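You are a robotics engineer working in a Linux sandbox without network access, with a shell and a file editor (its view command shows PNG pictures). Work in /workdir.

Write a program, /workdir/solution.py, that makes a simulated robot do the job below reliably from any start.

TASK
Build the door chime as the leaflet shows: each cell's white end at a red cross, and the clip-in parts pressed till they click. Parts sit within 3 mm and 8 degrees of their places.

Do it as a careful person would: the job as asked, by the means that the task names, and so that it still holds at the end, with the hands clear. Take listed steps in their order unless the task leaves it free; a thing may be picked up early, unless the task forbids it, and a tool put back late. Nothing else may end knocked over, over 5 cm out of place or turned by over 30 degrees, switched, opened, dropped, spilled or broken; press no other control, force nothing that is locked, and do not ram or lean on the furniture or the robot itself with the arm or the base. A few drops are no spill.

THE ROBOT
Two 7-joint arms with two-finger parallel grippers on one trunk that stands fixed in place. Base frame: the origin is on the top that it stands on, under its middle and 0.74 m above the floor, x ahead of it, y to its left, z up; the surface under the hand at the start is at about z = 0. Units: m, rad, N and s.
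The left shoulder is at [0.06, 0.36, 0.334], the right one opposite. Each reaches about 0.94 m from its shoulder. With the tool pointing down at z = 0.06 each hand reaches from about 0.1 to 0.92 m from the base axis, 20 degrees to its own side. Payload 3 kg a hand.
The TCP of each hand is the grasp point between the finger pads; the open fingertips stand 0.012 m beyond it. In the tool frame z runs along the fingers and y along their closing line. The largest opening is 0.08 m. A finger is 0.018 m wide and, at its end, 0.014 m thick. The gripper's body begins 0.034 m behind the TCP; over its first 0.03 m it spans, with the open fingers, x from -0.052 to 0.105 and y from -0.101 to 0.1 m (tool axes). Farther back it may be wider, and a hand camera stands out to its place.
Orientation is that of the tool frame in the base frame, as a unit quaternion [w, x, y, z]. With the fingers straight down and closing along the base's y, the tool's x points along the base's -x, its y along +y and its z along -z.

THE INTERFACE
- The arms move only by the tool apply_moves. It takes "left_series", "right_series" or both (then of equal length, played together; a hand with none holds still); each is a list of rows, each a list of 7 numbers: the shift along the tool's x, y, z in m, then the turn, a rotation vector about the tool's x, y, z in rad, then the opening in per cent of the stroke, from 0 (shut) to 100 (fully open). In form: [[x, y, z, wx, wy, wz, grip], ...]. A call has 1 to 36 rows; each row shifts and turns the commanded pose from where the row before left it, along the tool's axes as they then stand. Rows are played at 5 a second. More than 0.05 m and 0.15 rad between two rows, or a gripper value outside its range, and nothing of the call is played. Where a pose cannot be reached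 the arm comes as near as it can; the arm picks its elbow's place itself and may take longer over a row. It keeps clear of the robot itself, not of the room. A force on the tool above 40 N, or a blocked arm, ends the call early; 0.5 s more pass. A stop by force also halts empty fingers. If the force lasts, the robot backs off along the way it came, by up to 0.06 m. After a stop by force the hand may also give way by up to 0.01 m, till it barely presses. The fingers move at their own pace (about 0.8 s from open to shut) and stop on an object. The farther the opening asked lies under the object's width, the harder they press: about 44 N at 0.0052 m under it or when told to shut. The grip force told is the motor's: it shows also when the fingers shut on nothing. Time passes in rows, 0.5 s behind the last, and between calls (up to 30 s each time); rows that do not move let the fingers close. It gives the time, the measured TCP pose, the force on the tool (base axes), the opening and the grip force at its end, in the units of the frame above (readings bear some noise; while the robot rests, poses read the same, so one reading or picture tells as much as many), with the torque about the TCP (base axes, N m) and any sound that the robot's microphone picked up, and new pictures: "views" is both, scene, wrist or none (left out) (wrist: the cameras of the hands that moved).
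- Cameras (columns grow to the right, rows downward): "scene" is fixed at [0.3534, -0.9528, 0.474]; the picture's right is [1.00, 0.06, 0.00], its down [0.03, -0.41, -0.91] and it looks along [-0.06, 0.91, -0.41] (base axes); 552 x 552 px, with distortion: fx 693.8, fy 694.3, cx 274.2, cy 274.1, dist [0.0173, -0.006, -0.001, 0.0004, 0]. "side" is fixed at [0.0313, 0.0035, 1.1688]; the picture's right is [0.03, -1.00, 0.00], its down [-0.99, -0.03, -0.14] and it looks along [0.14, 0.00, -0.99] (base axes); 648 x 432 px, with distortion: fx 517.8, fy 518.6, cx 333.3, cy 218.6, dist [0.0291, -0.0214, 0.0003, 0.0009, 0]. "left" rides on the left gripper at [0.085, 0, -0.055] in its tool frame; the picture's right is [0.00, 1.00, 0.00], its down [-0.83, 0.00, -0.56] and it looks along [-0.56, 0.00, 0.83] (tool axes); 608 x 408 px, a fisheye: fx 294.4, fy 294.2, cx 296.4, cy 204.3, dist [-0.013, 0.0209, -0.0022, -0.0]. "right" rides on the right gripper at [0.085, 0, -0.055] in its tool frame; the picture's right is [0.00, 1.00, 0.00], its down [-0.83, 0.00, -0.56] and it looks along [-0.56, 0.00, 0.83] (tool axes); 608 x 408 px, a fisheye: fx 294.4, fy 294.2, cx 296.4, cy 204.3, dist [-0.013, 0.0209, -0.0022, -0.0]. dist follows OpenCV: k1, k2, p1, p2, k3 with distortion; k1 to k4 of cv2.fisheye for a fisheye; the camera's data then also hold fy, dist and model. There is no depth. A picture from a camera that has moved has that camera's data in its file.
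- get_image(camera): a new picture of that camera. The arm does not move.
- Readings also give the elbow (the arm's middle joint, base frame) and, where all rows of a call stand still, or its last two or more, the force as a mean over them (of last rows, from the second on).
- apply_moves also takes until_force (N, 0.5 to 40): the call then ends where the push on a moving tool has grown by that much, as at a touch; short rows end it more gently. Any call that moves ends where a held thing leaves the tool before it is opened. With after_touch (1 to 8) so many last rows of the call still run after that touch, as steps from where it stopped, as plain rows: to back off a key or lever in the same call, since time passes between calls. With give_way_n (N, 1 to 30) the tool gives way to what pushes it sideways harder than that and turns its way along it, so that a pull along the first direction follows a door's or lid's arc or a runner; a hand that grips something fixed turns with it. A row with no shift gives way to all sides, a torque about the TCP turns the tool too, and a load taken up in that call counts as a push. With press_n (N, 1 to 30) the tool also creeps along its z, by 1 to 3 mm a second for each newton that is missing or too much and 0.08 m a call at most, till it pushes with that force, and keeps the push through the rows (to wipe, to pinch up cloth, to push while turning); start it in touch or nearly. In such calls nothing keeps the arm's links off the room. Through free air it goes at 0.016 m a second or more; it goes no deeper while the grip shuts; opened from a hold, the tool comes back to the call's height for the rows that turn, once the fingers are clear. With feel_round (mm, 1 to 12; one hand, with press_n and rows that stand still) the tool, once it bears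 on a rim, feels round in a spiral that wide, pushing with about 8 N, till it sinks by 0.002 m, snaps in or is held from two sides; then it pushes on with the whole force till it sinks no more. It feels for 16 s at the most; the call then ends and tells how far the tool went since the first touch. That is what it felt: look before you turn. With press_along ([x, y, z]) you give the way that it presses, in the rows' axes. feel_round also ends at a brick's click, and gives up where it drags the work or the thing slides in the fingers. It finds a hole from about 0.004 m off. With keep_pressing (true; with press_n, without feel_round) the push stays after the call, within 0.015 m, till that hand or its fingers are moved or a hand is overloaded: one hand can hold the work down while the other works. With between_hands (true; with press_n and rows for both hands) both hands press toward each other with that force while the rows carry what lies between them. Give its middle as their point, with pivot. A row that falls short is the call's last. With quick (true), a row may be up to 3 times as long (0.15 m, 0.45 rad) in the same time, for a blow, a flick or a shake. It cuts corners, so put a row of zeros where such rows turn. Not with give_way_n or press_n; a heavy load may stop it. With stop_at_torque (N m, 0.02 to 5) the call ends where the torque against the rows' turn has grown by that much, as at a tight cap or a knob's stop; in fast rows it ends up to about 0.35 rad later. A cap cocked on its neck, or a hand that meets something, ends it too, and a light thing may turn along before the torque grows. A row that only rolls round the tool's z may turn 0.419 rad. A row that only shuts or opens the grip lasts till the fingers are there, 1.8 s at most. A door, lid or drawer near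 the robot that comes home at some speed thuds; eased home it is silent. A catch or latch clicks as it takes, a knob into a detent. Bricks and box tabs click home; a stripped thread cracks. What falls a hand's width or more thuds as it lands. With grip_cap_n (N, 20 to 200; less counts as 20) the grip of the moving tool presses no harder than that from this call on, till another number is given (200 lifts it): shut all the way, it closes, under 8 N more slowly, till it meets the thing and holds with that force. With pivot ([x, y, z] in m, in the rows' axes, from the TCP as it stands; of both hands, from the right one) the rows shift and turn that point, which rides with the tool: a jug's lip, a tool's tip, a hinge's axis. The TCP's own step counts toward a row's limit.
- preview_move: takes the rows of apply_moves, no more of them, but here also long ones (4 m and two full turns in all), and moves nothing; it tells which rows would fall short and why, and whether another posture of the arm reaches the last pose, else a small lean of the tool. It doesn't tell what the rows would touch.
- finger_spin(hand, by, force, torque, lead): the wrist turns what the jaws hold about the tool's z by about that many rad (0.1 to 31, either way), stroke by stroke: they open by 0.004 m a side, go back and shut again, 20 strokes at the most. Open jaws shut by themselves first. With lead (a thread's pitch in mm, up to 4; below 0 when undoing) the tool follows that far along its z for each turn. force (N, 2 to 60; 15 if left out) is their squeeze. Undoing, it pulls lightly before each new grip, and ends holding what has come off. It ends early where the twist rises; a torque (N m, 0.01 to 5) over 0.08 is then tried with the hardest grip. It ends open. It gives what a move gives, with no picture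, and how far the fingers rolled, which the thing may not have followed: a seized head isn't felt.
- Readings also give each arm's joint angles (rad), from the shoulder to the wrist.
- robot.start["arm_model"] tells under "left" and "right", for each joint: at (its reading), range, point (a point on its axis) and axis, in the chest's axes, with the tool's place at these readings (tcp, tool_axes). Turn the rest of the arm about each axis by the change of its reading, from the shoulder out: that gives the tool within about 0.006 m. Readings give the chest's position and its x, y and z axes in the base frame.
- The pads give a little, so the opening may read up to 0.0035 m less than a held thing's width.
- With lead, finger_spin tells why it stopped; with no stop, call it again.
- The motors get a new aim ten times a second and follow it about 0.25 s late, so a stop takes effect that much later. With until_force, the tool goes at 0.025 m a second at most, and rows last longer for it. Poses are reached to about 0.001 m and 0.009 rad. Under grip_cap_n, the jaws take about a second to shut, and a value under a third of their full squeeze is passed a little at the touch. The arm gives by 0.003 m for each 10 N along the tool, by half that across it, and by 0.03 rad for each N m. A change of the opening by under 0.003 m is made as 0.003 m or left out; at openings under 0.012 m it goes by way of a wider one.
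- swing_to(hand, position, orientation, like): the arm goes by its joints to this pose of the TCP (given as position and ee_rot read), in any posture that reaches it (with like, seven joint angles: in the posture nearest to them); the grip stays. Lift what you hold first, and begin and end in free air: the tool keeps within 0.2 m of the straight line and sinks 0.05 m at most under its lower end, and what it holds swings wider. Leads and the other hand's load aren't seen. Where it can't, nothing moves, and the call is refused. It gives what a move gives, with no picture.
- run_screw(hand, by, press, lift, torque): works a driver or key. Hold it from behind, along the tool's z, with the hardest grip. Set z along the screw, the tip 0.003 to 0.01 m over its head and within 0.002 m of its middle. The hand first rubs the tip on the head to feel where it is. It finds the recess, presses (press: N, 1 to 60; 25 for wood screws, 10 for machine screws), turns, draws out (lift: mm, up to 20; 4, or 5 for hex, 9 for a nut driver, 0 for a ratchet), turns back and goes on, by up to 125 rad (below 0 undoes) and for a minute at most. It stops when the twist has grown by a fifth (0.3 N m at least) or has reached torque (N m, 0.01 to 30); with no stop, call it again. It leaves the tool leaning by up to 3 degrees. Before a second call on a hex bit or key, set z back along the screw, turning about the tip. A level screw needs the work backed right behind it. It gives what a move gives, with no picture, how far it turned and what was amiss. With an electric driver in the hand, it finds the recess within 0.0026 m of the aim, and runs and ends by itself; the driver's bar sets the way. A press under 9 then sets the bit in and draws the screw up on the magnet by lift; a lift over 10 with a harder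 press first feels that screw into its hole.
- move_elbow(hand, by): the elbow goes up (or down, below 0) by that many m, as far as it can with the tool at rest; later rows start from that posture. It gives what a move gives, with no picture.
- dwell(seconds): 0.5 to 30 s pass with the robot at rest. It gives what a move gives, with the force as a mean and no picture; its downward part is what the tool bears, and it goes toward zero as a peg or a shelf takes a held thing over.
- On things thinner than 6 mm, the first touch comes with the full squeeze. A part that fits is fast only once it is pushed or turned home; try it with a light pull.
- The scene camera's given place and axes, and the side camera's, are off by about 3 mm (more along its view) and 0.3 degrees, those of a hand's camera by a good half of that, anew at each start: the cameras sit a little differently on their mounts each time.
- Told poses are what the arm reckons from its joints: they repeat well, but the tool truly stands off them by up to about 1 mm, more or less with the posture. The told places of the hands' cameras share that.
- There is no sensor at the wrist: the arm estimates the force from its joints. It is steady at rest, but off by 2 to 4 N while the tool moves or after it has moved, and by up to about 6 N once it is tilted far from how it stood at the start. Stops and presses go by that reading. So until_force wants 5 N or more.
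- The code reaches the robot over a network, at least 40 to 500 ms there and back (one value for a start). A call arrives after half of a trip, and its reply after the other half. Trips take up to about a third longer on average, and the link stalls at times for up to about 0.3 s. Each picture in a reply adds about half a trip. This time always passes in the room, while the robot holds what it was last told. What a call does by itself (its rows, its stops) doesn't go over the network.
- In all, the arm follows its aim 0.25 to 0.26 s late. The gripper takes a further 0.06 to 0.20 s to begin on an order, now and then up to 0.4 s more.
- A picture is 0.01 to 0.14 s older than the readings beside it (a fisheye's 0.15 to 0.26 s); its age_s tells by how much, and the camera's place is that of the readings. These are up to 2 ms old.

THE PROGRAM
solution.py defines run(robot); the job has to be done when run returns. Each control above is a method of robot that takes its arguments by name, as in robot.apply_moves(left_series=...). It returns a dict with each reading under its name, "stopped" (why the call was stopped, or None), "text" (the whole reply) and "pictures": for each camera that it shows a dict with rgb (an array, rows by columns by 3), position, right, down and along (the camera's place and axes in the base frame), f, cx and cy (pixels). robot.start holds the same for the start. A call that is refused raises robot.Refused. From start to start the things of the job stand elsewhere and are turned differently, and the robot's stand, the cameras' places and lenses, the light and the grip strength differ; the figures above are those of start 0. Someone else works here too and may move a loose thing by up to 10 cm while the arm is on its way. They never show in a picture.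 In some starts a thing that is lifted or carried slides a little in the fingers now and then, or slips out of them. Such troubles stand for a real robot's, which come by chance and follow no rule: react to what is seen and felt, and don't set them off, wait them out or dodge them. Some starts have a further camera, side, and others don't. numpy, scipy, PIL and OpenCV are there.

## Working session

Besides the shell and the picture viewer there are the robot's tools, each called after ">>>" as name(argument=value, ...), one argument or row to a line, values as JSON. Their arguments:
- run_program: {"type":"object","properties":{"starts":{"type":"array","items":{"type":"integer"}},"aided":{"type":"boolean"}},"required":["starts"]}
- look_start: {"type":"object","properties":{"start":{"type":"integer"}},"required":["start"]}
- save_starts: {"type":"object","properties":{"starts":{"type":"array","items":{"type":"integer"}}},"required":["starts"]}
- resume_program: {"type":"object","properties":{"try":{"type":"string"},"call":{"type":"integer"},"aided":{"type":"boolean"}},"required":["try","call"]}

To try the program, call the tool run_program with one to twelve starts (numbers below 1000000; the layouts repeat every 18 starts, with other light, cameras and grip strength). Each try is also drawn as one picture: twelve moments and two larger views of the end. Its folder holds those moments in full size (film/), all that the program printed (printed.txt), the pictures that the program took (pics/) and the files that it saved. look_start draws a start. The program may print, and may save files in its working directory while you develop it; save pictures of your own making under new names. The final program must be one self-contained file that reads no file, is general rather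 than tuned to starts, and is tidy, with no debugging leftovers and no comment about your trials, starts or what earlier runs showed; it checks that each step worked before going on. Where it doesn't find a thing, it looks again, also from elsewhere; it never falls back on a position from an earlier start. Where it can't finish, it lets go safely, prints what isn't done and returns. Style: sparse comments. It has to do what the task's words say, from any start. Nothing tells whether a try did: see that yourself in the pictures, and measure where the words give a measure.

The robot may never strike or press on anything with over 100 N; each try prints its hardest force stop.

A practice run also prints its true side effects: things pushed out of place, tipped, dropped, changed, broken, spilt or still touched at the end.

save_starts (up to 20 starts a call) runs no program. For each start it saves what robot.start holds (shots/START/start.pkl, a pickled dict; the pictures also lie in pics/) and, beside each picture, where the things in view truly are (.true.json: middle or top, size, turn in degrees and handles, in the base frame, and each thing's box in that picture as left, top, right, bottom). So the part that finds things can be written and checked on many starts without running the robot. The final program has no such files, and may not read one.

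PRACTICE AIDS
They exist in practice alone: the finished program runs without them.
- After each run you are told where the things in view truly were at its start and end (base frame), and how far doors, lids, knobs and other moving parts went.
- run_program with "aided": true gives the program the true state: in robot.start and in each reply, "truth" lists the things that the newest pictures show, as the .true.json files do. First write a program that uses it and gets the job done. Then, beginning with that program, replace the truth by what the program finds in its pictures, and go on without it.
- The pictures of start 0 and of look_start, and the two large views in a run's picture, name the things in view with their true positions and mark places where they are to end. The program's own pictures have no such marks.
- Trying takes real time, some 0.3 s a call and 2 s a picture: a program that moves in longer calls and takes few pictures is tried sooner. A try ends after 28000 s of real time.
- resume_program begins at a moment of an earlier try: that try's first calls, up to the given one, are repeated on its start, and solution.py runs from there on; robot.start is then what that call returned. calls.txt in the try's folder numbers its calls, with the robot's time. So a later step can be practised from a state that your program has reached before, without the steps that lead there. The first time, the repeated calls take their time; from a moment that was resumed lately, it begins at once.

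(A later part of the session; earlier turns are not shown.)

View /workdir/v/a.png

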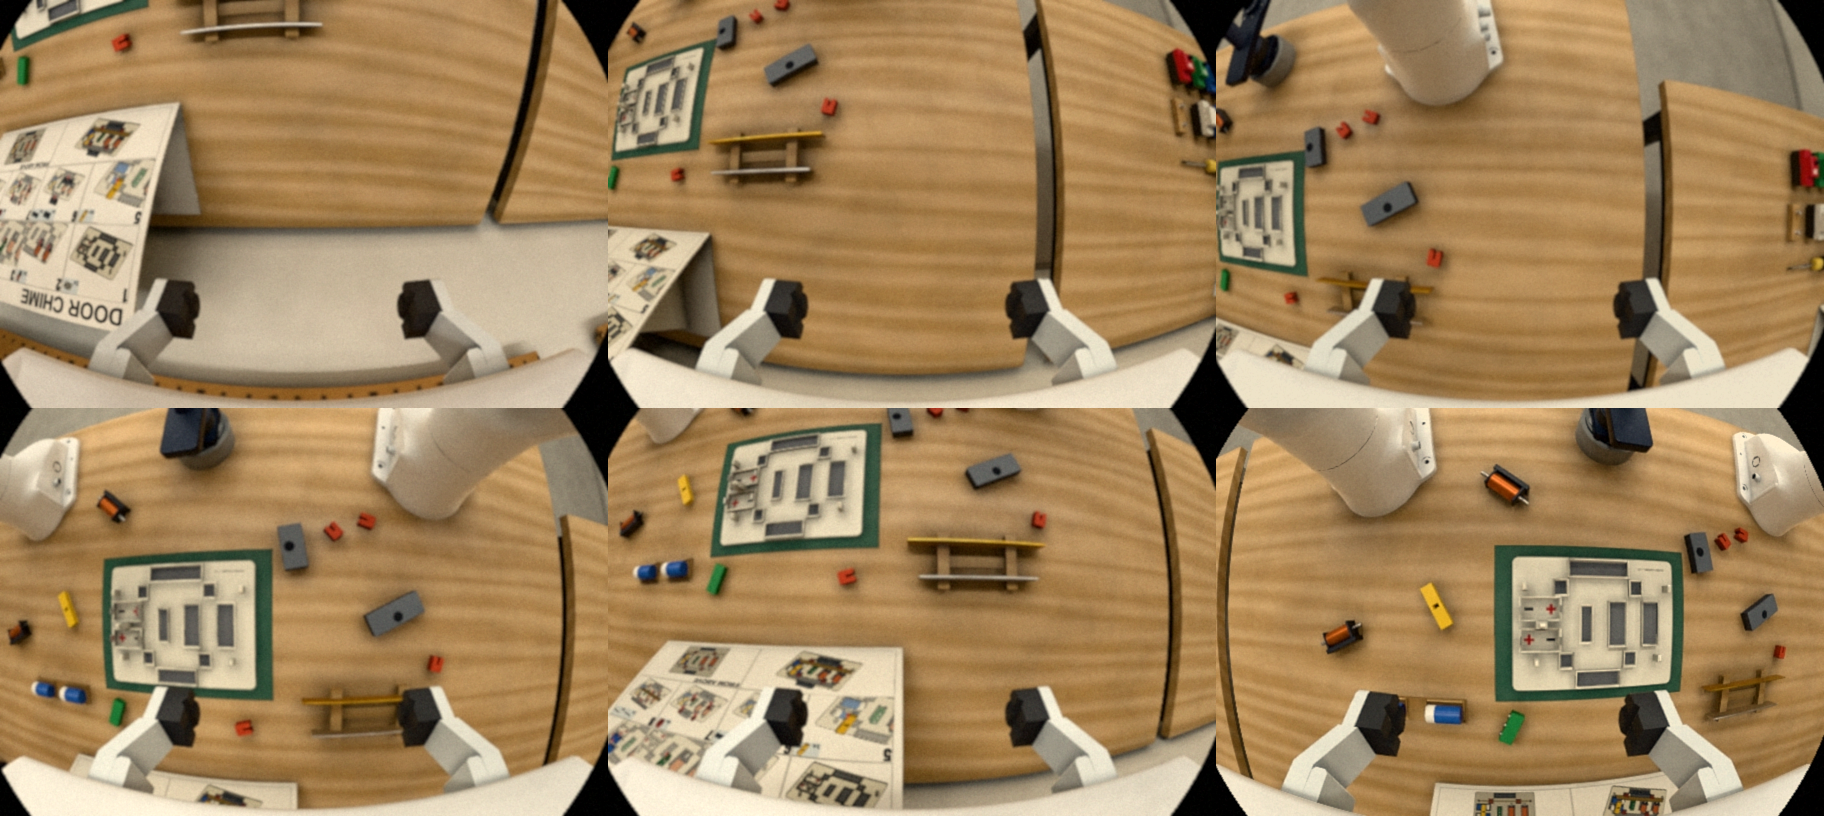

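```bash
cd /workdir; ls; wc -l src/*.py; cat build.sh; cat src/a_geom.py src/b_models.py
```

```text
__pycache__
ba.py
build.sh
dev.py
exp
fake0.py
kin0.py
lib0.py
m_parts.py
m_plate.py
m_plate2.py
m_plate3.py
mktruth.py
pics
plan_test.py
plate_fit.pkl
plate_fit3.pkl
runs
shots
solution.py
src
start0
t1.py
t2.py
t3.py
t4.py
t5.py
t6.py
truth.py
v
vis.py
x.py
  132 src/a_geom.py
  122 src/b_models.py
  202 src/c_view.py
  122 src/c_wfind.py
   76 src/d_arm.py
  109 src/e_room.py
  207 src/f_move.py
   88 src/g_grips.py
  102 src/h_bench.py
   78 src/i_plan.py
  109 src/j_work.py
 1347 total
#!/bin/bash
# build.sh [extra files]: joins the sources (and an experiment) into solution.py
cat src/*.py "$@" > solution.py; python -m py_compile solution.py && wc -l solution.py
"""Builds the door chime: finds each part with the hand cameras, stands it up and presses it into its place."""
import collections
import functools
import itertools

import cv2
import numpy as np
from scipy.spatial.transform import Rotation

MM = 0.001
DEG = np.pi / 180
EX, EY, EZ = np.eye(3)


# ---------------------------------------------------------------- geometry

def rot(vector):
    return Rotation.from_rotvec(vector).as_matrix()


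def frame(place=(0, 0, 0), axes=None):
    pose = np.eye(4)
    pose[:3, 3] = place
    if axes is not None:
        pose[:3, :3] = axes
    return pose


def inverse(pose):
    return frame(-pose[:3, :3].T @ pose[:3, 3], pose[:3, :3].T)


def apply(pose, points):
    return np.asarray(points) @ pose[:3, :3].T + pose[:3, 3]


def shifted(pose, by):
    return frame(by) @ pose


def nudged(pose, step):
    """The pose after a shift (step[:3]) and a turn about its own origin (step[3:]), both in outer axes."""
    return frame(pose[:3, 3] + step[:3], rot(step[3:]) @ pose[:3, :3])


def step_between(start, end):
    turn = Rotation.from_matrix(end[:3, :3] @ start[:3, :3].T).as_rotvec()
    return np.r_[end[:3, 3] - start[:3, 3], turn]


def gap(start, end):
    step = step_between(start, end)
    return np.linalg.norm(step[:3]), np.linalg.norm(step[3:])


def yawed(yaw, axes=np.eye(3)):
    return rot(yaw * EZ) @ axes


def unit(vectors):
    return vectors / (np.linalg.norm(vectors, axis=-1, keepdims=True) + 1e-12)


class Prism:
    """A convex outline drawn out along one axis; sizes in mm. The outline's axes follow that axis cyclically."""

    def __init__(self, outline, axis, span, paint, traced=True, solid=True):
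        outline = np.array(outline, float)
        count = len(outline)
        ends = [np.roll(np.c_[np.full(count, end), outline], axis, 1) for end in span]
        self.corners = np.vstack(ends) * MM
        this, after = np.arange(count), (np.arange(count) + 1) % count
        self.edges = self.corners[np.r_[np.c_[this, after], np.c_[this, after] + count, np.c_[this, this + count]]]
        along = np.eye(3)[axis]
        normals = np.vstack([unit(np.cross(self.corners[after] - self.corners[this], along)), along, along])
        on_plane = self.corners[np.r_[this, 0, count]]
        normals *= np.sign(np.sum(normals * (on_plane - self.corners.mean(0)), 1))[:, None]
        self.planes = np.c_[normals, np.sum(normals * on_plane, 1)]
        self.paint, self.traced, self.solid = paint, traced, solid


def block(x, y, z, paint, **options):
    return Prism([(x[0], y[0]), (x[1], y[0]), (x[1], y[1]), (x[0], y[1])], 2, z, paint, **options)


def rod(axis, middle, radius, span, paint, sides=20, **options):
    angles = (np.arange(sides) + 0.5) * 2 * np.pi / sides
    outline = np.c_[np.cos(angles), np.sin(angles)] * radius * 2 / (1 + np.cos(np.pi / sides)) + middle
    return Prism(outline, axis, span, paint, **options)


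def about(half, middle=0.0):
    return middle - half, middle + half


class Shape:
    """A rigid thing made of prisms."""

    def __init__(self, prisms):
        self.prisms = prisms
        sizes = [len(prism.planes) for prism in prisms]
        self.first, self.owner = np.cumsum([0] + sizes[:-1]), np.repeat(np.arange(len(prisms)), sizes)
        self.planes = np.vstack([prism.planes for prism in prisms])
        self.paint = np.repeat([PAINTS.index(prism.paint) for prism in prisms], sizes)
        self.corners = np.vstack([prism.corners for prism in prisms])
        self.bounds = np.array([(prism.corners.min(0), prism.corners.max(0)) for prism in prisms if prism.solid])
        self.middle = (self.corners.min(0) + self.corners.max(0)) / 2
        self.radius = np.linalg.norm(self.corners - self.middle, axis=1).max()

    def edge_points(self, spacing):
        """Points on the traced edges, and the edges' directions there."""
        edges = np.vstack([prism.edges for prism in self.prisms if prism.traced])
        runs = edges[:, 1] - edges[:, 0]
        counts = np.round(np.linalg.norm(runs, axis=1) / spacing + 0.2).astype(int)
        which = np.repeat(np.arange(len(edges)), counts)
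        share = (np.arange(len(which)) - np.repeat(np.cumsum(counts) - counts, counts) + 0.5) / counts[which]
        return edges[which, 0] + runs[which] * share[:, None], unit(runs[which])

    def cast(self, origin, rays):
        """How far each ray goes till it meets the shape, and the face that it meets."""
        depth, face = np.full(len(rays), np.inf), np.zeros(len(rays), int)
        near = np.flatnonzero(np.linalg.norm(np.cross(rays, self.middle - origin), axis=1) < self.radius)
        for chunk in np.array_split(near, len(near) // 2000 + 1):
            slope = rays[chunk] @ self.planes[:, :3].T + 1e-12
            reach = (self.planes[:, 3] - self.planes[:, :3] @ origin) / slope
            entering = np.where(slope < 0, reach, -np.inf)
            enter = np.maximum.reduceat(entering, self.first, axis=1)
            leave = np.minimum.reduceat(np.where(slope > 0, reach, np.inf), self.first, axis=1)
            enter = np.where((enter < leave) & (enter > 0), enter, np.inf)
            depth[chunk] = enter.min(1)
            face[chunk] = np.where(self.owner == enter.argmin(1)[:, None], entering, -np.inf).argmax(1)
        return depth, face


# ---------------------------------------------------------------- the kit and the hand (sizes in mm)

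# Each paint as seen on a top face and on a side face, with the picture balanced on the table's wood.
COLOURS = {
    "unknown": ((128, 128, 128), (128, 128, 128)), "wood": ((170, 130, 80), (95, 68, 34)),
    "mat": ((45, 85, 65), (28, 50, 35)), "white": ((225, 215, 192), (135, 116, 90)),
    "grey": ((86, 88, 90), (42, 32, 25)), "black": ((34, 31, 32), (27, 18, 7)),
    "red": ((188, 58, 24), (102, 26, 3)), "green": ((37, 123, 54), (21, 62, 11)),
    "yellow": ((222, 172, 26), (146, 102, 3)), "blue": ((27, 83, 163), (24, 45, 82)),
    "copper": ((185, 84, 17), (118, 48, 3)), "brass": ((200, 150, 25), (120, 75, 12)),
    "steel": ((175, 165, 160), (108, 78, 34)),
}
PAINTS = list(COLOURS)
UNKNOWN, WOOD, MAT, WHITE = range(4)
SHADES = np.array(list(COLOURS.values()), float)
CAMERA = frame((0.085, 0, -0.055), rot(-34.3 * DEG * EY) @ rot(90 * DEG * EZ))
BEVEL = 0.2 * MM
PLATE_TOP = 6.8 * MM
RACK_FLOOR, TRAY_FLOOR = 6 * MM, 4 * MM


def pocket(u, v, half_u, half_v, rim=6.0, lined=True):
    prisms = []
    for side in (1, -1):
        profile = [(0, 0), (2.8, 0), (2.8, rim), (1.5, rim), (0, rim - 1.5)]
        prisms.append(Prism([(v + side * (half_v + out), z) for out, z in profile], 0, about(half_u + 2.8, u), "white"))
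        prisms.append(Prism([(z, u + side * (half_u + out)) for out, z in profile], 1, about(half_v + 2.8, v), "white"))
    return prisms + lined * [block(about(half_u, u), about(half_v, v), (0, rim - 1.5), "grey", solid=False)]


def plate_shape():
    arc = [(112 + 8 * np.cos(angle), 84 + 8 * np.sin(angle)) for angle in np.radians([0, 30, 60, 90])]
    half = arc + [(-x, y) for x, y in arc[::-1]]
    prisms = [Prism(half + [(-x, -y) for x, y in half], 2, (-5, 0), "white"),
              block(about(142), about(107), (-6.8, -5), "mat", traced=False, solid=False),
              block(about(7, 83), about(4.6), (0, 27), "white"), block(about(4, 83), about(2.5), (27, 36), "white")]
    for u, v, half_u, half_v in [(-79, 0, 12, 30), (-27, 0, 12, 30), (19, 0, 7, 24), (0, 77, 31, 10), (0, -77, 42, 10)]:
        prisms += pocket(u, v, half_u + 0.3, half_v + 0.3)
    for side in (1, -1):
        prisms += pocket(side * 46.9, 50, 8.3, 9.3) + pocket(side * 55.2, -50, 8.3, 9.3) + pocket(83, side * 21, 25.5, 13.3, 9.0, False)
        prisms += [block(about(3, side * u), about(5, v), (0, 18), "white") for u, v in ((89, 50), (104, -50))]
        prisms += [block(about(0.5, 83 + end), about(5, side * 21), (8, 18), "steel", traced=False) for end in (26.4, -26.4)]
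        for u, half_u, half_v, paint in ((15, 6.9, 1.8, "red"), (15, 1.8, 6.9, "red"), (-15, 6, 1.8, "black")):
            prisms.append(block(about(half_u, 83 + side * u), about(half_v, side * 21), (0, 0.05), paint, solid=False))
    return Shape(prisms)


def hand_shape(opening):
    """The hand with some margin, as it hides things from its own camera."""
    half = opening / 2 / MM
    prisms = [block(about(27), about(104), (-110, -32), "unknown")]
    for side in (1, -1):
        prisms.append(block(about(10.5), (side * (half - 1), side * (half + 15)), (-6.5, 14), "unknown"))
        shank = [(side * (half + y), z) for y, z in ((2, -5), (16, 2), (29, -24), (29, -34), (8, -34))]
        prisms.append(Prism(shank, 0, about(12), "unknown"))
    return Shape(prisms)


class Kind:
    """A sort of part. Its origin is the middle of its underside as it sits in the chime.

    body: the half sizes of the box in which the fingers take it; rests: the axes that may point up, the likeliest
    first; seat_grip: the closing axis and the height of the grasp point for putting it in."""

    def __init__(self, name, prisms, paint, body, rests, seat_grip, reversible=True, let_go=0.0):
        self.name, self.shape, self.paint = name, Shape(prisms), PAINTS.index(paint)
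        self.body = np.array(body) * MM
        self.centre = self.body[2] * EZ
        self.rests, self.seat_axis, self.seat_height = rests, seat_grip[0], seat_grip[1] * MM
        self.let_go = let_go * MM
        self.twins = [np.eye(4)] + reversible * [frame(axes=yawed(np.pi))]

    def resting(self, up, yaw, place, floor=0.0):
        """Its pose with that axis up and its centre over the place."""
        along = EX if abs(up[0]) < 0.5 else EY
        axes = yawed(yaw, np.array([along, np.cross(up, along), up]))
        height = floor + self.centre @ up - (self.shape.corners @ up).min()
        return frame(np.r_[place[:2], height] - axes @ self.centre, axes)


def resonator(name, half):
    prisms = [block(about(half), about(10), (0, 34), "grey"), rod(1, (22, 0), 7.5, about(10.05), "black", solid=False)]
    return Kind(name, prisms, "grey", (half, 10, 17), (EY, EZ, EX, -EZ), (1, 26))


def tone_bar(name, half, paint):
    return Kind(name, [block(about(half), about(1.5), (0, 26), paint)], paint, (half, 1.5, 13), (EZ, EY), (1, 30), let_go=6)


COIL = Kind("coil", [block(about(12), about(30), (0, 6.6), "black"), rod(1, (20, 0), 11.4, about(22), "copper"),
                     block(about(11.8), (22, 26), (6.6, 32.5), "black"), block(about(11.8), (-26, -22), (6.6, 32.5), "black"),
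                     rod(1, (20, 0), 2.3, about(42), "steel", 8, traced=False)],
            "copper", (12, 26, 16.25), (EX, EZ, -EZ), (0, 24))
TERMINAL = Kind("terminal block", [block(about(7), about(24), (0, 20), "green")]
                + [rod(2, (0, y), 3.7, (20, 22), "steel", 10, traced=False) for y in (-15, 0, 15)],
                "green", (7, 24, 11), (EX, EZ, -EZ, EY), (0, 20.5))
CELL = Kind("cell", [rod(0, (0, 13), 13, (-24.6, 11.5), "blue", 24), rod(0, (0, 13), 13, (11.5, 24.3), "white", 24)],
            "blue", (25, 13, 13), (EZ, EX, -EX), (0, 32), reversible=False)
STRAP = Kind("strap", [block(about(9), (side * 2.8, side * 32), (0, 12), "yellow") for side in (1, -1)]
             + [block((side * 4.3, side * 9), about(2.8), (0, 12), "yellow") for side in (1, -1)]
             + [block(about(4.3), about(2.8), (0.1, 11.9), "black", solid=False)],
             "yellow", (9, 32, 6), (EZ, EX, EY), (0, 14.5))
MOUNT = Kind("bar mount", [block(about(8), about(9), (0, 11), "red")]
             + [Prism([(side * y, z) for y, z in ((1.75, 11), (9, 11), (9, 23), (3.75, 23), (1.75, 21))], 0, about(8), "red")
                for side in (1, -1)],
             "red", (8, 9, 11.5), (EX, EZ, EY, -EZ), (0, 21))
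SHORT_RESONATOR, LONG_RESONATOR = resonator("short resonator", 31), resonator("long resonator", 42)
SHORT_BAR, LONG_BAR = tone_bar("short tone bar", 85, "steel"), tone_bar("long tone bar", 100, "brass")
BARS = (SHORT_BAR, LONG_BAR)
PLATE = plate_shape()
LEAFLET = Shape([Prism([(0, 0), (193, 0), (145, 265)], 0, about(210), "unknown")])

# The leaflet's steps in order: the part, its place on the plate and its turn there.
STEPS = [(kind, frame(np.array(place) * MM, yawed(turn))) for kind, place, turn in [
    (COIL, (-79, 0, 0), 0), (COIL, (-27, 0, 0), 0), (TERMINAL, (19, 0, 0), 0),
    (CELL, (83, 21, 0), 0), (CELL, (83, -21, 0), np.pi), (STRAP, (83, 0, 27), 0),
    (LONG_RESONATOR, (0, -77, 0), 0), (SHORT_RESONATOR, (0, 77, 0), 0),
    (MOUNT, (55.2, -50, 0), 0), (MOUNT, (-55.2, -50, 0), 0), (MOUNT, (46.9, 50, 0), 0), (MOUNT, (-46.9, 50, 0), 0),
    (LONG_BAR, (0, -50, 11), 0), (SHORT_BAR, (0, 50, 11), 0)]]
KIT = collections.Counter(kind for kind, _ in STEPS)
```

```bash
cd /workdir; cat src/c_view.py src/c_wfind.py
```

```text
# ---------------------------------------------------------------- pictures

def tone(colours):
    """Log colour with the brightness played down, so that shade counts less than paint."""
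    logs = np.log(np.maximum(colours, 0) + 14)
    return logs - 0.55 * logs.mean(-1, keepdims=True)


def paint_costs(colours):
    """How unlike each paint the colours are, allowing for any shade from a bright top to a dim side."""
    top, side = tone(SHADES[:, 0]), tone(SHADES[:, 1])
    run = side - top
    away = (tone(colours)[..., None, :] - top).astype(np.float32)
    share = np.clip(np.sum(away * run, -1) / (np.sum(run ** 2, -1) + 1e-9), -0.4, 1.4)
    costs = np.linalg.norm(away - share[..., None] * run, axis=-1)
    costs[..., UNKNOWN] = 0.3
    return costs


def balanced(image):
    red, green, blue = np.log(image[::4, ::4].reshape(-1, 3) + 1).T
    wood = (green > 3.8) & (np.abs(red - green - 0.27) < 0.2) & (np.abs(green - blue - 0.5) < 0.25)
    if wood.sum() < 200:
        return image
    return image * (SHADES[WOOD, 0] / np.median(image[::4, ::4].reshape(-1, 3)[wood], 0)).astype(np.float32)


class View:
    """One picture from a hand's fisheye camera."""

    def __init__(self, picture, opening, mount):
        self.image = balanced(picture["rgb"].astype(np.float32))
        self.focal = np.array([picture["f"], picture["fy"]])
        self.centre = np.array([picture["cx"], picture["cy"]])
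        self.dist = np.array(picture["dist"], float)
        axes = Rotation.from_matrix(np.c_[picture["right"], picture["down"], picture["along"]]).as_matrix()
        self.tool = frame(picture["position"], axes) @ inverse(CAMERA)
        self.hand, self.mount, self.paints = hand_shape(opening), mount, None

    @property
    def pose(self):
        return self.tool @ self.mount

    def bend(self, angle):
        return angle * np.polyval(np.r_[self.dist[::-1], 1], angle ** 2)

    def project(self, points):
        local = apply(inverse(self.pose), points)
        radius = np.linalg.norm(local[..., :2], axis=-1) + 1e-12
        scale = self.bend(np.arctan2(radius, local[..., 2])) / radius
        return self.centre + self.focal * local[..., :2] * scale[..., None]

    def rays(self, pixels):
        flat = (pixels - self.centre) / self.focal
        radius = np.linalg.norm(flat, axis=-1) + 1e-12
        angle = radius.copy()
        for _ in range(4):
            angle -= self.bend(angle) - radius
        return np.concatenate([flat * (np.sin(angle) / radius)[..., None], np.cos(angle)[..., None]], -1) @ self.pose[:3, :3].T

    def covers(self, pixels, border=3):
        size = np.array(self.image.shape[1::-1])
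        return (np.all((pixels > border) & (pixels < size - 1 - border), -1)
                & (np.linalg.norm((pixels - self.centre) / self.focal, axis=-1) < 1.0))

    def sample(self, pixels, image=None):
        grid = pixels.astype(np.float32).reshape(len(pixels), -1, 2)
        colours = cv2.remap(self.image if image is None else image, grid, None, cv2.INTER_CUBIC, borderMode=cv2.BORDER_REPLICATE)
        return colours.reshape(*pixels.shape[:-1], -1)

    def render(self, rays, scene):
        """Depth, paint and colour of what each ray meets: the table, the hand, or one of the scene's (shape, pose)."""
        origin = self.pose[:3, 3]
        depth = origin[2] / np.maximum(-rays[:, 2], 1e-6)
        paint, rise = np.where(depth < 1.0, WOOD, UNKNOWN), np.ones(len(rays))
        for shape, pose in scene + [(self.hand, self.tool)]:
            reach, face = shape.cast(apply(inverse(pose), origin), rays @ pose[:3, :3])
            nearer = reach < depth + 8 * MM * (paint == WOOD)
            depth[nearer], paint[nearer], rise[nearer] = reach[nearer], shape.paint[face[nearer]], shape.planes[face[nearer], :3] @ pose[2, :3]
        return depth, paint, shaded(paint, rise)

    def render_over(self, rays, shape, pose, behind):
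        """Draws one more shape into a rendering; also tells which rays meet it."""
        depth, paint, colour = behind
        reach, face = shape.cast(apply(inverse(pose), self.pose[:3, 3]), rays @ pose[:3, :3])
        met = reach < depth + np.where(paint == UNKNOWN, 0, 4 * MM)
        own = shaded(shape.paint[face], shape.planes[face, :3] @ pose[2, :3])
        return np.where(met, reach, np.inf), np.where(met, shape.paint[face], paint), np.where(met[:, None], own, colour), met


def shaded(paint, rise):
    return SHADES[paint, 1] + (SHADES[paint, 0] - SHADES[paint, 1]) * np.clip(rise, 0, 1)[:, None]


class Outline:
    """The edges of a shape that a view should show, and where the picture has them."""

    def __init__(self, view, shape, pose, others, spacing=4.0):
        self.view = view
        origin = view.pose[:3, 3]
        pixel = np.linalg.norm(apply(pose, shape.middle) - origin) / view.focal[0]
        points, runs = shape.edge_points(spacing * pixel)
        keep = view.covers(view.project(apply(pose, points)), 6)
        points, runs = points[keep], runs[keep]
        rays = apply(pose, points) - origin
        across = unit(np.cross(runs @ pose[:3, :3].T, rays))
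        behind = view.render(unit(rays), others)
        sides = [view.render_over(unit(rays + across * side * 2e-5), shape, pose, behind) for side in (1, -1)]
        (depth_a, paint_a, colour_a, met_a), (depth_b, paint_b, colour_b, met_b) = sides
        points = points + across @ pose[:3, :3] * BEVEL * (1.0 * met_a - met_b)[:, None]
        contrast = tone(colour_a) - tone(colour_b)
        keep = np.abs(np.minimum(depth_a, depth_b) - np.linalg.norm(rays, axis=1)) < 1.2 * MM
        keep &= (np.linalg.norm(contrast, axis=1) > 0.2) & (paint_a != UNKNOWN) & (paint_b != UNKNOWN)
        self.points, self.fold, self.contrast = points[keep], (paint_a == paint_b)[keep], unit(contrast[keep])
        here = apply(pose, self.points)
        run = unit(view.project(here + runs[keep] @ pose[:3, :3].T * 1e-4) - view.project(here))
        self.normals = run[:, ::-1] * [1, -1]
        self.normals *= np.sign(np.sum(self.normals * (view.project(here + across[keep] * 1e-4) - view.project(here)), 1))[:, None]

    def search(self, pose, reach):
        """Looks along each normal, up to reach pixels, for the strongest step of the expected kind."""
        start = self.view.project(apply(pose, self.points))
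        self.found, self.strength = start, np.zeros(len(start))
        if not len(start):
            return
        offsets = np.arange(-reach - 1.5, reach + 1.6, 0.5)
        line = start[:, None] + self.normals[:, None] * offsets[:, None]
        run = self.normals[:, None, ::-1] * [1, -1]
        colours = sum(self.view.sample(line + run * side) for side in (-1, 0, 1)) / 3
        offsets = offsets[2:-2]
        change = tone(colours[:, 4:]) - tone(colours[:, :-4])
        likeness = np.clip(np.einsum("nkc,nc->nk", unit(change), self.contrast) * 2, 0, 1)
        light = 130 * (np.maximum(colours, 0) / 130) ** 1.5
        slope = np.linalg.norm(light[:, 4:] - light[:, :-4], axis=2)
        middle = slope[:, 1:-1]
        peak = (middle >= slope[:, :-2]) & (middle > slope[:, 2:])
        worth = peak * np.sqrt(middle * np.linalg.norm(change, axis=2)[:, 1:-1]) * likeness[:, 1:-1]
        best = np.argmax(worth * np.exp(-0.5 * (offsets[1:-1] / reach) ** 2), 1)
        rows = np.arange(len(best))
        before, top, after = (slope[rows, best + k] for k in range(3))
        offset = offsets[best + 1] + 0.25 * (after - before) / np.maximum(2 * top - before - after, 1e-6) * (worth[rows, best] > 0)
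        self.found = start + self.normals * offset[:, None]
        self.strength = np.clip((worth[rows, best] - 0.4) / 1.6, 0, 1) * np.where(self.fold, 0.5, 1)

    def misfit(self, pose):
        return np.sum((self.view.project(apply(pose, self.points)) - self.found) * self.normals, 1)


def robust_step(misfits, count, weights, scale, pull, sigma):
    """One Gauss-Newton step for misfits(step) in pixels; pull +- sigma is what the step should be otherwise."""
    now = misfits(np.zeros(count))
    slopes = np.stack([(misfits(step) - now) / 1e-5 for step in np.eye(count) * 1e-5], 1)
    step = np.zeros(count)
    for _ in range(4):
        weight = weights / (1 + ((now + slopes @ step) / scale) ** 2) ** 2 / scale ** 2
        normal = slopes.T @ (slopes * weight[:, None]) + np.diag(sigma ** -2.0)
        step = np.linalg.solve(normal, pull / sigma ** 2 - slopes.T @ (weight * now))
    return step


def fit(views, shape, pose, others, sigma, reaches=(6, 3, 2), axes=np.eye(3)):
    """Refines a pose on the pictures' edges. sigma: how far it may shift along and turn about the given axes.

    Returns the pose, and the share of the expected edges that the pictures show."""
    start, basis, sigma = pose, np.kron(np.eye(2), axes), np.array(sigma, float)
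    for reach in reaches:
        outlines = [Outline(view, shape, pose, others) for view in views]
        for _ in range(2):
            for outline in outlines:
                outline.search(pose, reach)
            weights = np.concatenate([outline.strength for outline in outlines])
            if len(weights) < 8:
                return pose, 0.0

            def misfits(step):
                return np.concatenate([outline.misfit(nudged(pose, basis @ step)) for outline in outlines])
            pull = basis.T @ step_between(pose, start)
            pose = nudged(pose, basis @ robust_step(misfits, 6, weights, reach / 2, pull, sigma))
    plain = ~np.concatenate([outline.fold for outline in outlines])
    shown = (np.abs(misfits(np.zeros(6))) < 1) * np.minimum(2 * weights, 1)
    return pose, float(shown[plain].sum() / max(plain.sum(), 8))


def calibrate(views, plate, others):
    """Fits the camera's place on its hand, and the plate's pose, to views of the plate from several sides."""
    mount, moved = views[0].mount, np.zeros(12)
    sigma = np.array([5 * MM, 5 * MM, 0.1 * MM, 0.001, 0.001, 0.05] + 3 * [2 * MM] + 3 * [0.004])

    def misfits(step):
        for view in views:
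            view.mount = nudged(mount, (moved + step)[6:])
        return np.concatenate([outline.misfit(nudged(plate, (moved + step)[:6])) for outline in outlines])

    for reach in (6, 4, 2, 2):
        outlines = [Outline(view, PLATE, nudged(plate, moved[:6]), others, 8.0) for view in views]
        for outline in outlines:
            outline.search(nudged(plate, moved[:6]), reach)
        moved = moved + robust_step(misfits, 12, np.concatenate([outline.strength for outline in outlines]), reach / 2, -moved, sigma)
        misfits(np.zeros(12))
    return views[0].mount, nudged(plate, moved[:6])


# ---------------------------------------------------------------- finding things

ON_TABLE = (8 * MM, 8 * MM, 0.7 * MM, 0.003, 0.003, 0.2)
ASKEW = (8 * MM, 8 * MM, 6 * MM, 0.3, 0.3, 0.3)
CHART_STEP = 2 * MM
CHART = np.stack(np.meshgrid(np.arange(0, 0.95, CHART_STEP), np.arange(-0.9, 0.9, CHART_STEP), indexing="ij"), -1)


def paint_map(view, scene):
    """The paint that each pixel seems to have, and the paint that the scene would show there."""
    height, width = view.image.shape[:2]
    pixels = np.stack(np.meshgrid(np.arange(1, width, 4) + 0.5, np.arange(1, height, 4) + 0.5), -1)
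    expected = view.render(view.rays(pixels.reshape(-1, 2)), scene)[1].reshape(pixels.shape[:2]) * view.covers(pixels)
    if view.paints is None:
        view.paints = paint_costs(cv2.GaussianBlur(view.image, (0, 0), 0.8)).argmin(-1).astype(np.uint8)
    return view.paints, cv2.resize(expected.astype(np.uint8), (width, height), interpolation=cv2.INTER_NEAREST)


def blobs(view, kind, paints, expected):
    """Points at the height of a lying part under the patches of its paint that the scene doesn't account for."""
    accounted = cv2.dilate(np.isin(expected, (UNKNOWN, kind.paint)).astype(np.uint8), np.ones((5, 5), np.uint8))
    mask = cv2.morphologyEx(((paints == kind.paint) & (accounted == 0)).astype(np.uint8), cv2.MORPH_OPEN, np.ones((3, 3), np.uint8))
    _, _, stats, centres = cv2.connectedComponentsWithStats(mask)
    places = []
    for area, ray in zip(stats[1:, cv2.CC_STAT_AREA], view.rays(centres[1:])):
        distance = (view.pose[2, 3] - 0.015) / max(-ray[2], 1e-3)
        faces = 4 * kind.body.prod() / kind.body
        if distance < 0.65 and 0.25 * faces.min() < area * (distance / view.focal[0]) ** 2 < 2.5 * faces.sum():
            places.append(view.pose[:3, 3] + ray * distance)
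    return places


class Patch:
    """A square of a view around a place, against which poses of a part are scored."""
    SIZE = 64

    def __init__(self, view, kind, place, others):
        self.view, self.kind = view, kind
        sight = place - view.pose[:3, 3]
        across = unit(np.cross(sight, view.pose[:3, 1]))
        self.steps = np.array([across, np.cross(unit(sight), across)]) * (2.6 * kind.shape.radius + 0.016) / self.SIZE
        self.rays = unit(sight + (np.indices((self.SIZE, self.SIZE)).reshape(2, -1).T - self.SIZE / 2) @ self.steps)
        self.behind = view.render(self.rays, others)
        pixels = view.project(view.pose[:3, 3] + self.rays)
        colours = view.sample(pixels)
        self.seen = view.covers(pixels) & (self.behind[1] != UNKNOWN)
        cost = paint_costs(colours)[np.arange(len(colours)), self.behind[1]]
        plain = self.seen & (cost < 0.12)
        light = np.median(colours[plain].sum(1) / self.behind[2][plain].sum(1)) if plain.sum() > 200 else 1.0
        self.tones = tone(colours / np.clip(light, 0.6, 1.3))
        self.background = np.minimum(cost, 0.4)

    def gains(self, colour):
        """For each pixel, how much better that colour explains it than what lies behind the part."""
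        return self.seen * (self.background - np.minimum(np.linalg.norm(self.tones - tone(colour), axis=-1), 0.45) + 0.1)

    def gain(self, pose):
        """The summed gain of the part in that pose, and the area that it covers (square m)."""
        _, _, colour, met = self.view.render_over(self.rays, self.kind.shape, pose, self.behind)
        return np.array([self.gains(colour)[met].sum(), self.seen[met].sum()]) * np.sum(self.steps[0] ** 2)

    def slide(self, poses):
        """Shifts each pose level to where it explains the most; returns the gains and the shifted poses."""
        shape, origin, size = self.kind.shape, self.view.pose[:3, 3], self.SIZE
        paints, rises = np.repeat(np.unique(shape.paint), 3), np.tile([0, 0.5, 1], len(np.unique(shape.paint)))
        spectra = np.fft.rfft2(self.gains(shaded(paints, rises)[:, None]).reshape(-1, size, size))
        shifts = (np.indices((size, size)).reshape(2, -1).T + size // 2) % size - size // 2
        found = []
        for pose in poses:
            depth, face = shape.cast(apply(inverse(pose), origin), self.rays @ pose[:3, :3])
            rise = np.round(2 * np.clip(shape.planes[face, :3] @ pose[2, :3], 0, 1)) / 2
            masks = np.isfinite(depth) & (shape.paint[face] == paints[:, None]) & (rise == rises[:, None])
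            gains = np.fft.irfft2((spectra * np.fft.rfft2(masks.reshape(-1, size, size)).conj()).sum(0)).ravel()
            best = np.argmax(np.where(np.linalg.norm(shifts, axis=1) < size / 4, gains, -np.inf))
            sight = apply(pose, self.kind.centre) - origin
            moved = sight + shifts[best] @ self.steps
            found.append((gains[best], shifted(pose, moved * sight[2] / moved[2] - sight)))
        return found


class Sighting:
    """A fitted pose of a part. worth: colour evidence; quality: share of edges found; lead: its lead over other poses."""

    def __init__(self, kind, pose, patches, others, sigma, reaches=(5, 3, 2)):
        self.pose, self.quality = fit([patch.view for patch in patches], kind.shape, pose, others, sigma, reaches)
        gain, area = sum(patch.gain(self.pose) for patch in patches)
        self.match, self.worth, self.lead = gain / max(area, 1e-9), gain * (1 + self.quality), 1.0

    def good(self):
        return self.quality > 0.5 and self.match > 0.1


def turn_between(kind, first, second):
    """The least turn between two poses of a part, leaving out what its symmetry hides."""
    if kind is CELL:
        return np.arccos(np.clip(first[:3, 0] @ second[:3, 0], -1, 1))
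    if kind in (STRAP, SHORT_BAR, LONG_BAR):
        return np.arccos(np.clip(np.abs(np.sum(first[:3, :3] * second[:3, :3], 0)).min(), 0, 1))
    return min(gap(first @ twin, second)[1] for twin in kind.twins)


def identify(views, kind, place, others, floor=0.0, sigma=ON_TABLE, rests=None):
    """Tries every way in which the part can lie at that place; the last view leads."""
    patches = [Patch(view, kind, place, others) for view in views]
    guesses = []
    for up in rests or kind.rests:
        found = patches[-1].slide([kind.resting(up, yaw, place, floor) for yaw in np.arange(0, 360, 10) * DEG])
        gains = np.array([gain for gain, _ in found])
        guesses += [found[peak] for peak in np.flatnonzero((gains >= np.roll(gains, 1)) & (gains > np.roll(gains, -1)))]
    guesses.sort(key=lambda guess: -guess[0])
    sightings = []
    for gain, pose in guesses:
        if len(sightings) < 8 and gain > 0.6 * guesses[0][0] and all(turn_between(kind, pose, s.pose) > 0.3 for s in sightings):
            sightings.append(Sighting(kind, pose, patches, others, sigma))
    if not sightings:
        return None
    best = max(sightings, key=lambda sighting: sighting.worth)
    rivals = [sighting.worth for sighting in sightings if turn_between(kind, sighting.pose, best.pose) > 0.5]
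    best.lead = 1 - max(rivals, default=0) / max(best.worth, 1e-9)
    return best
```

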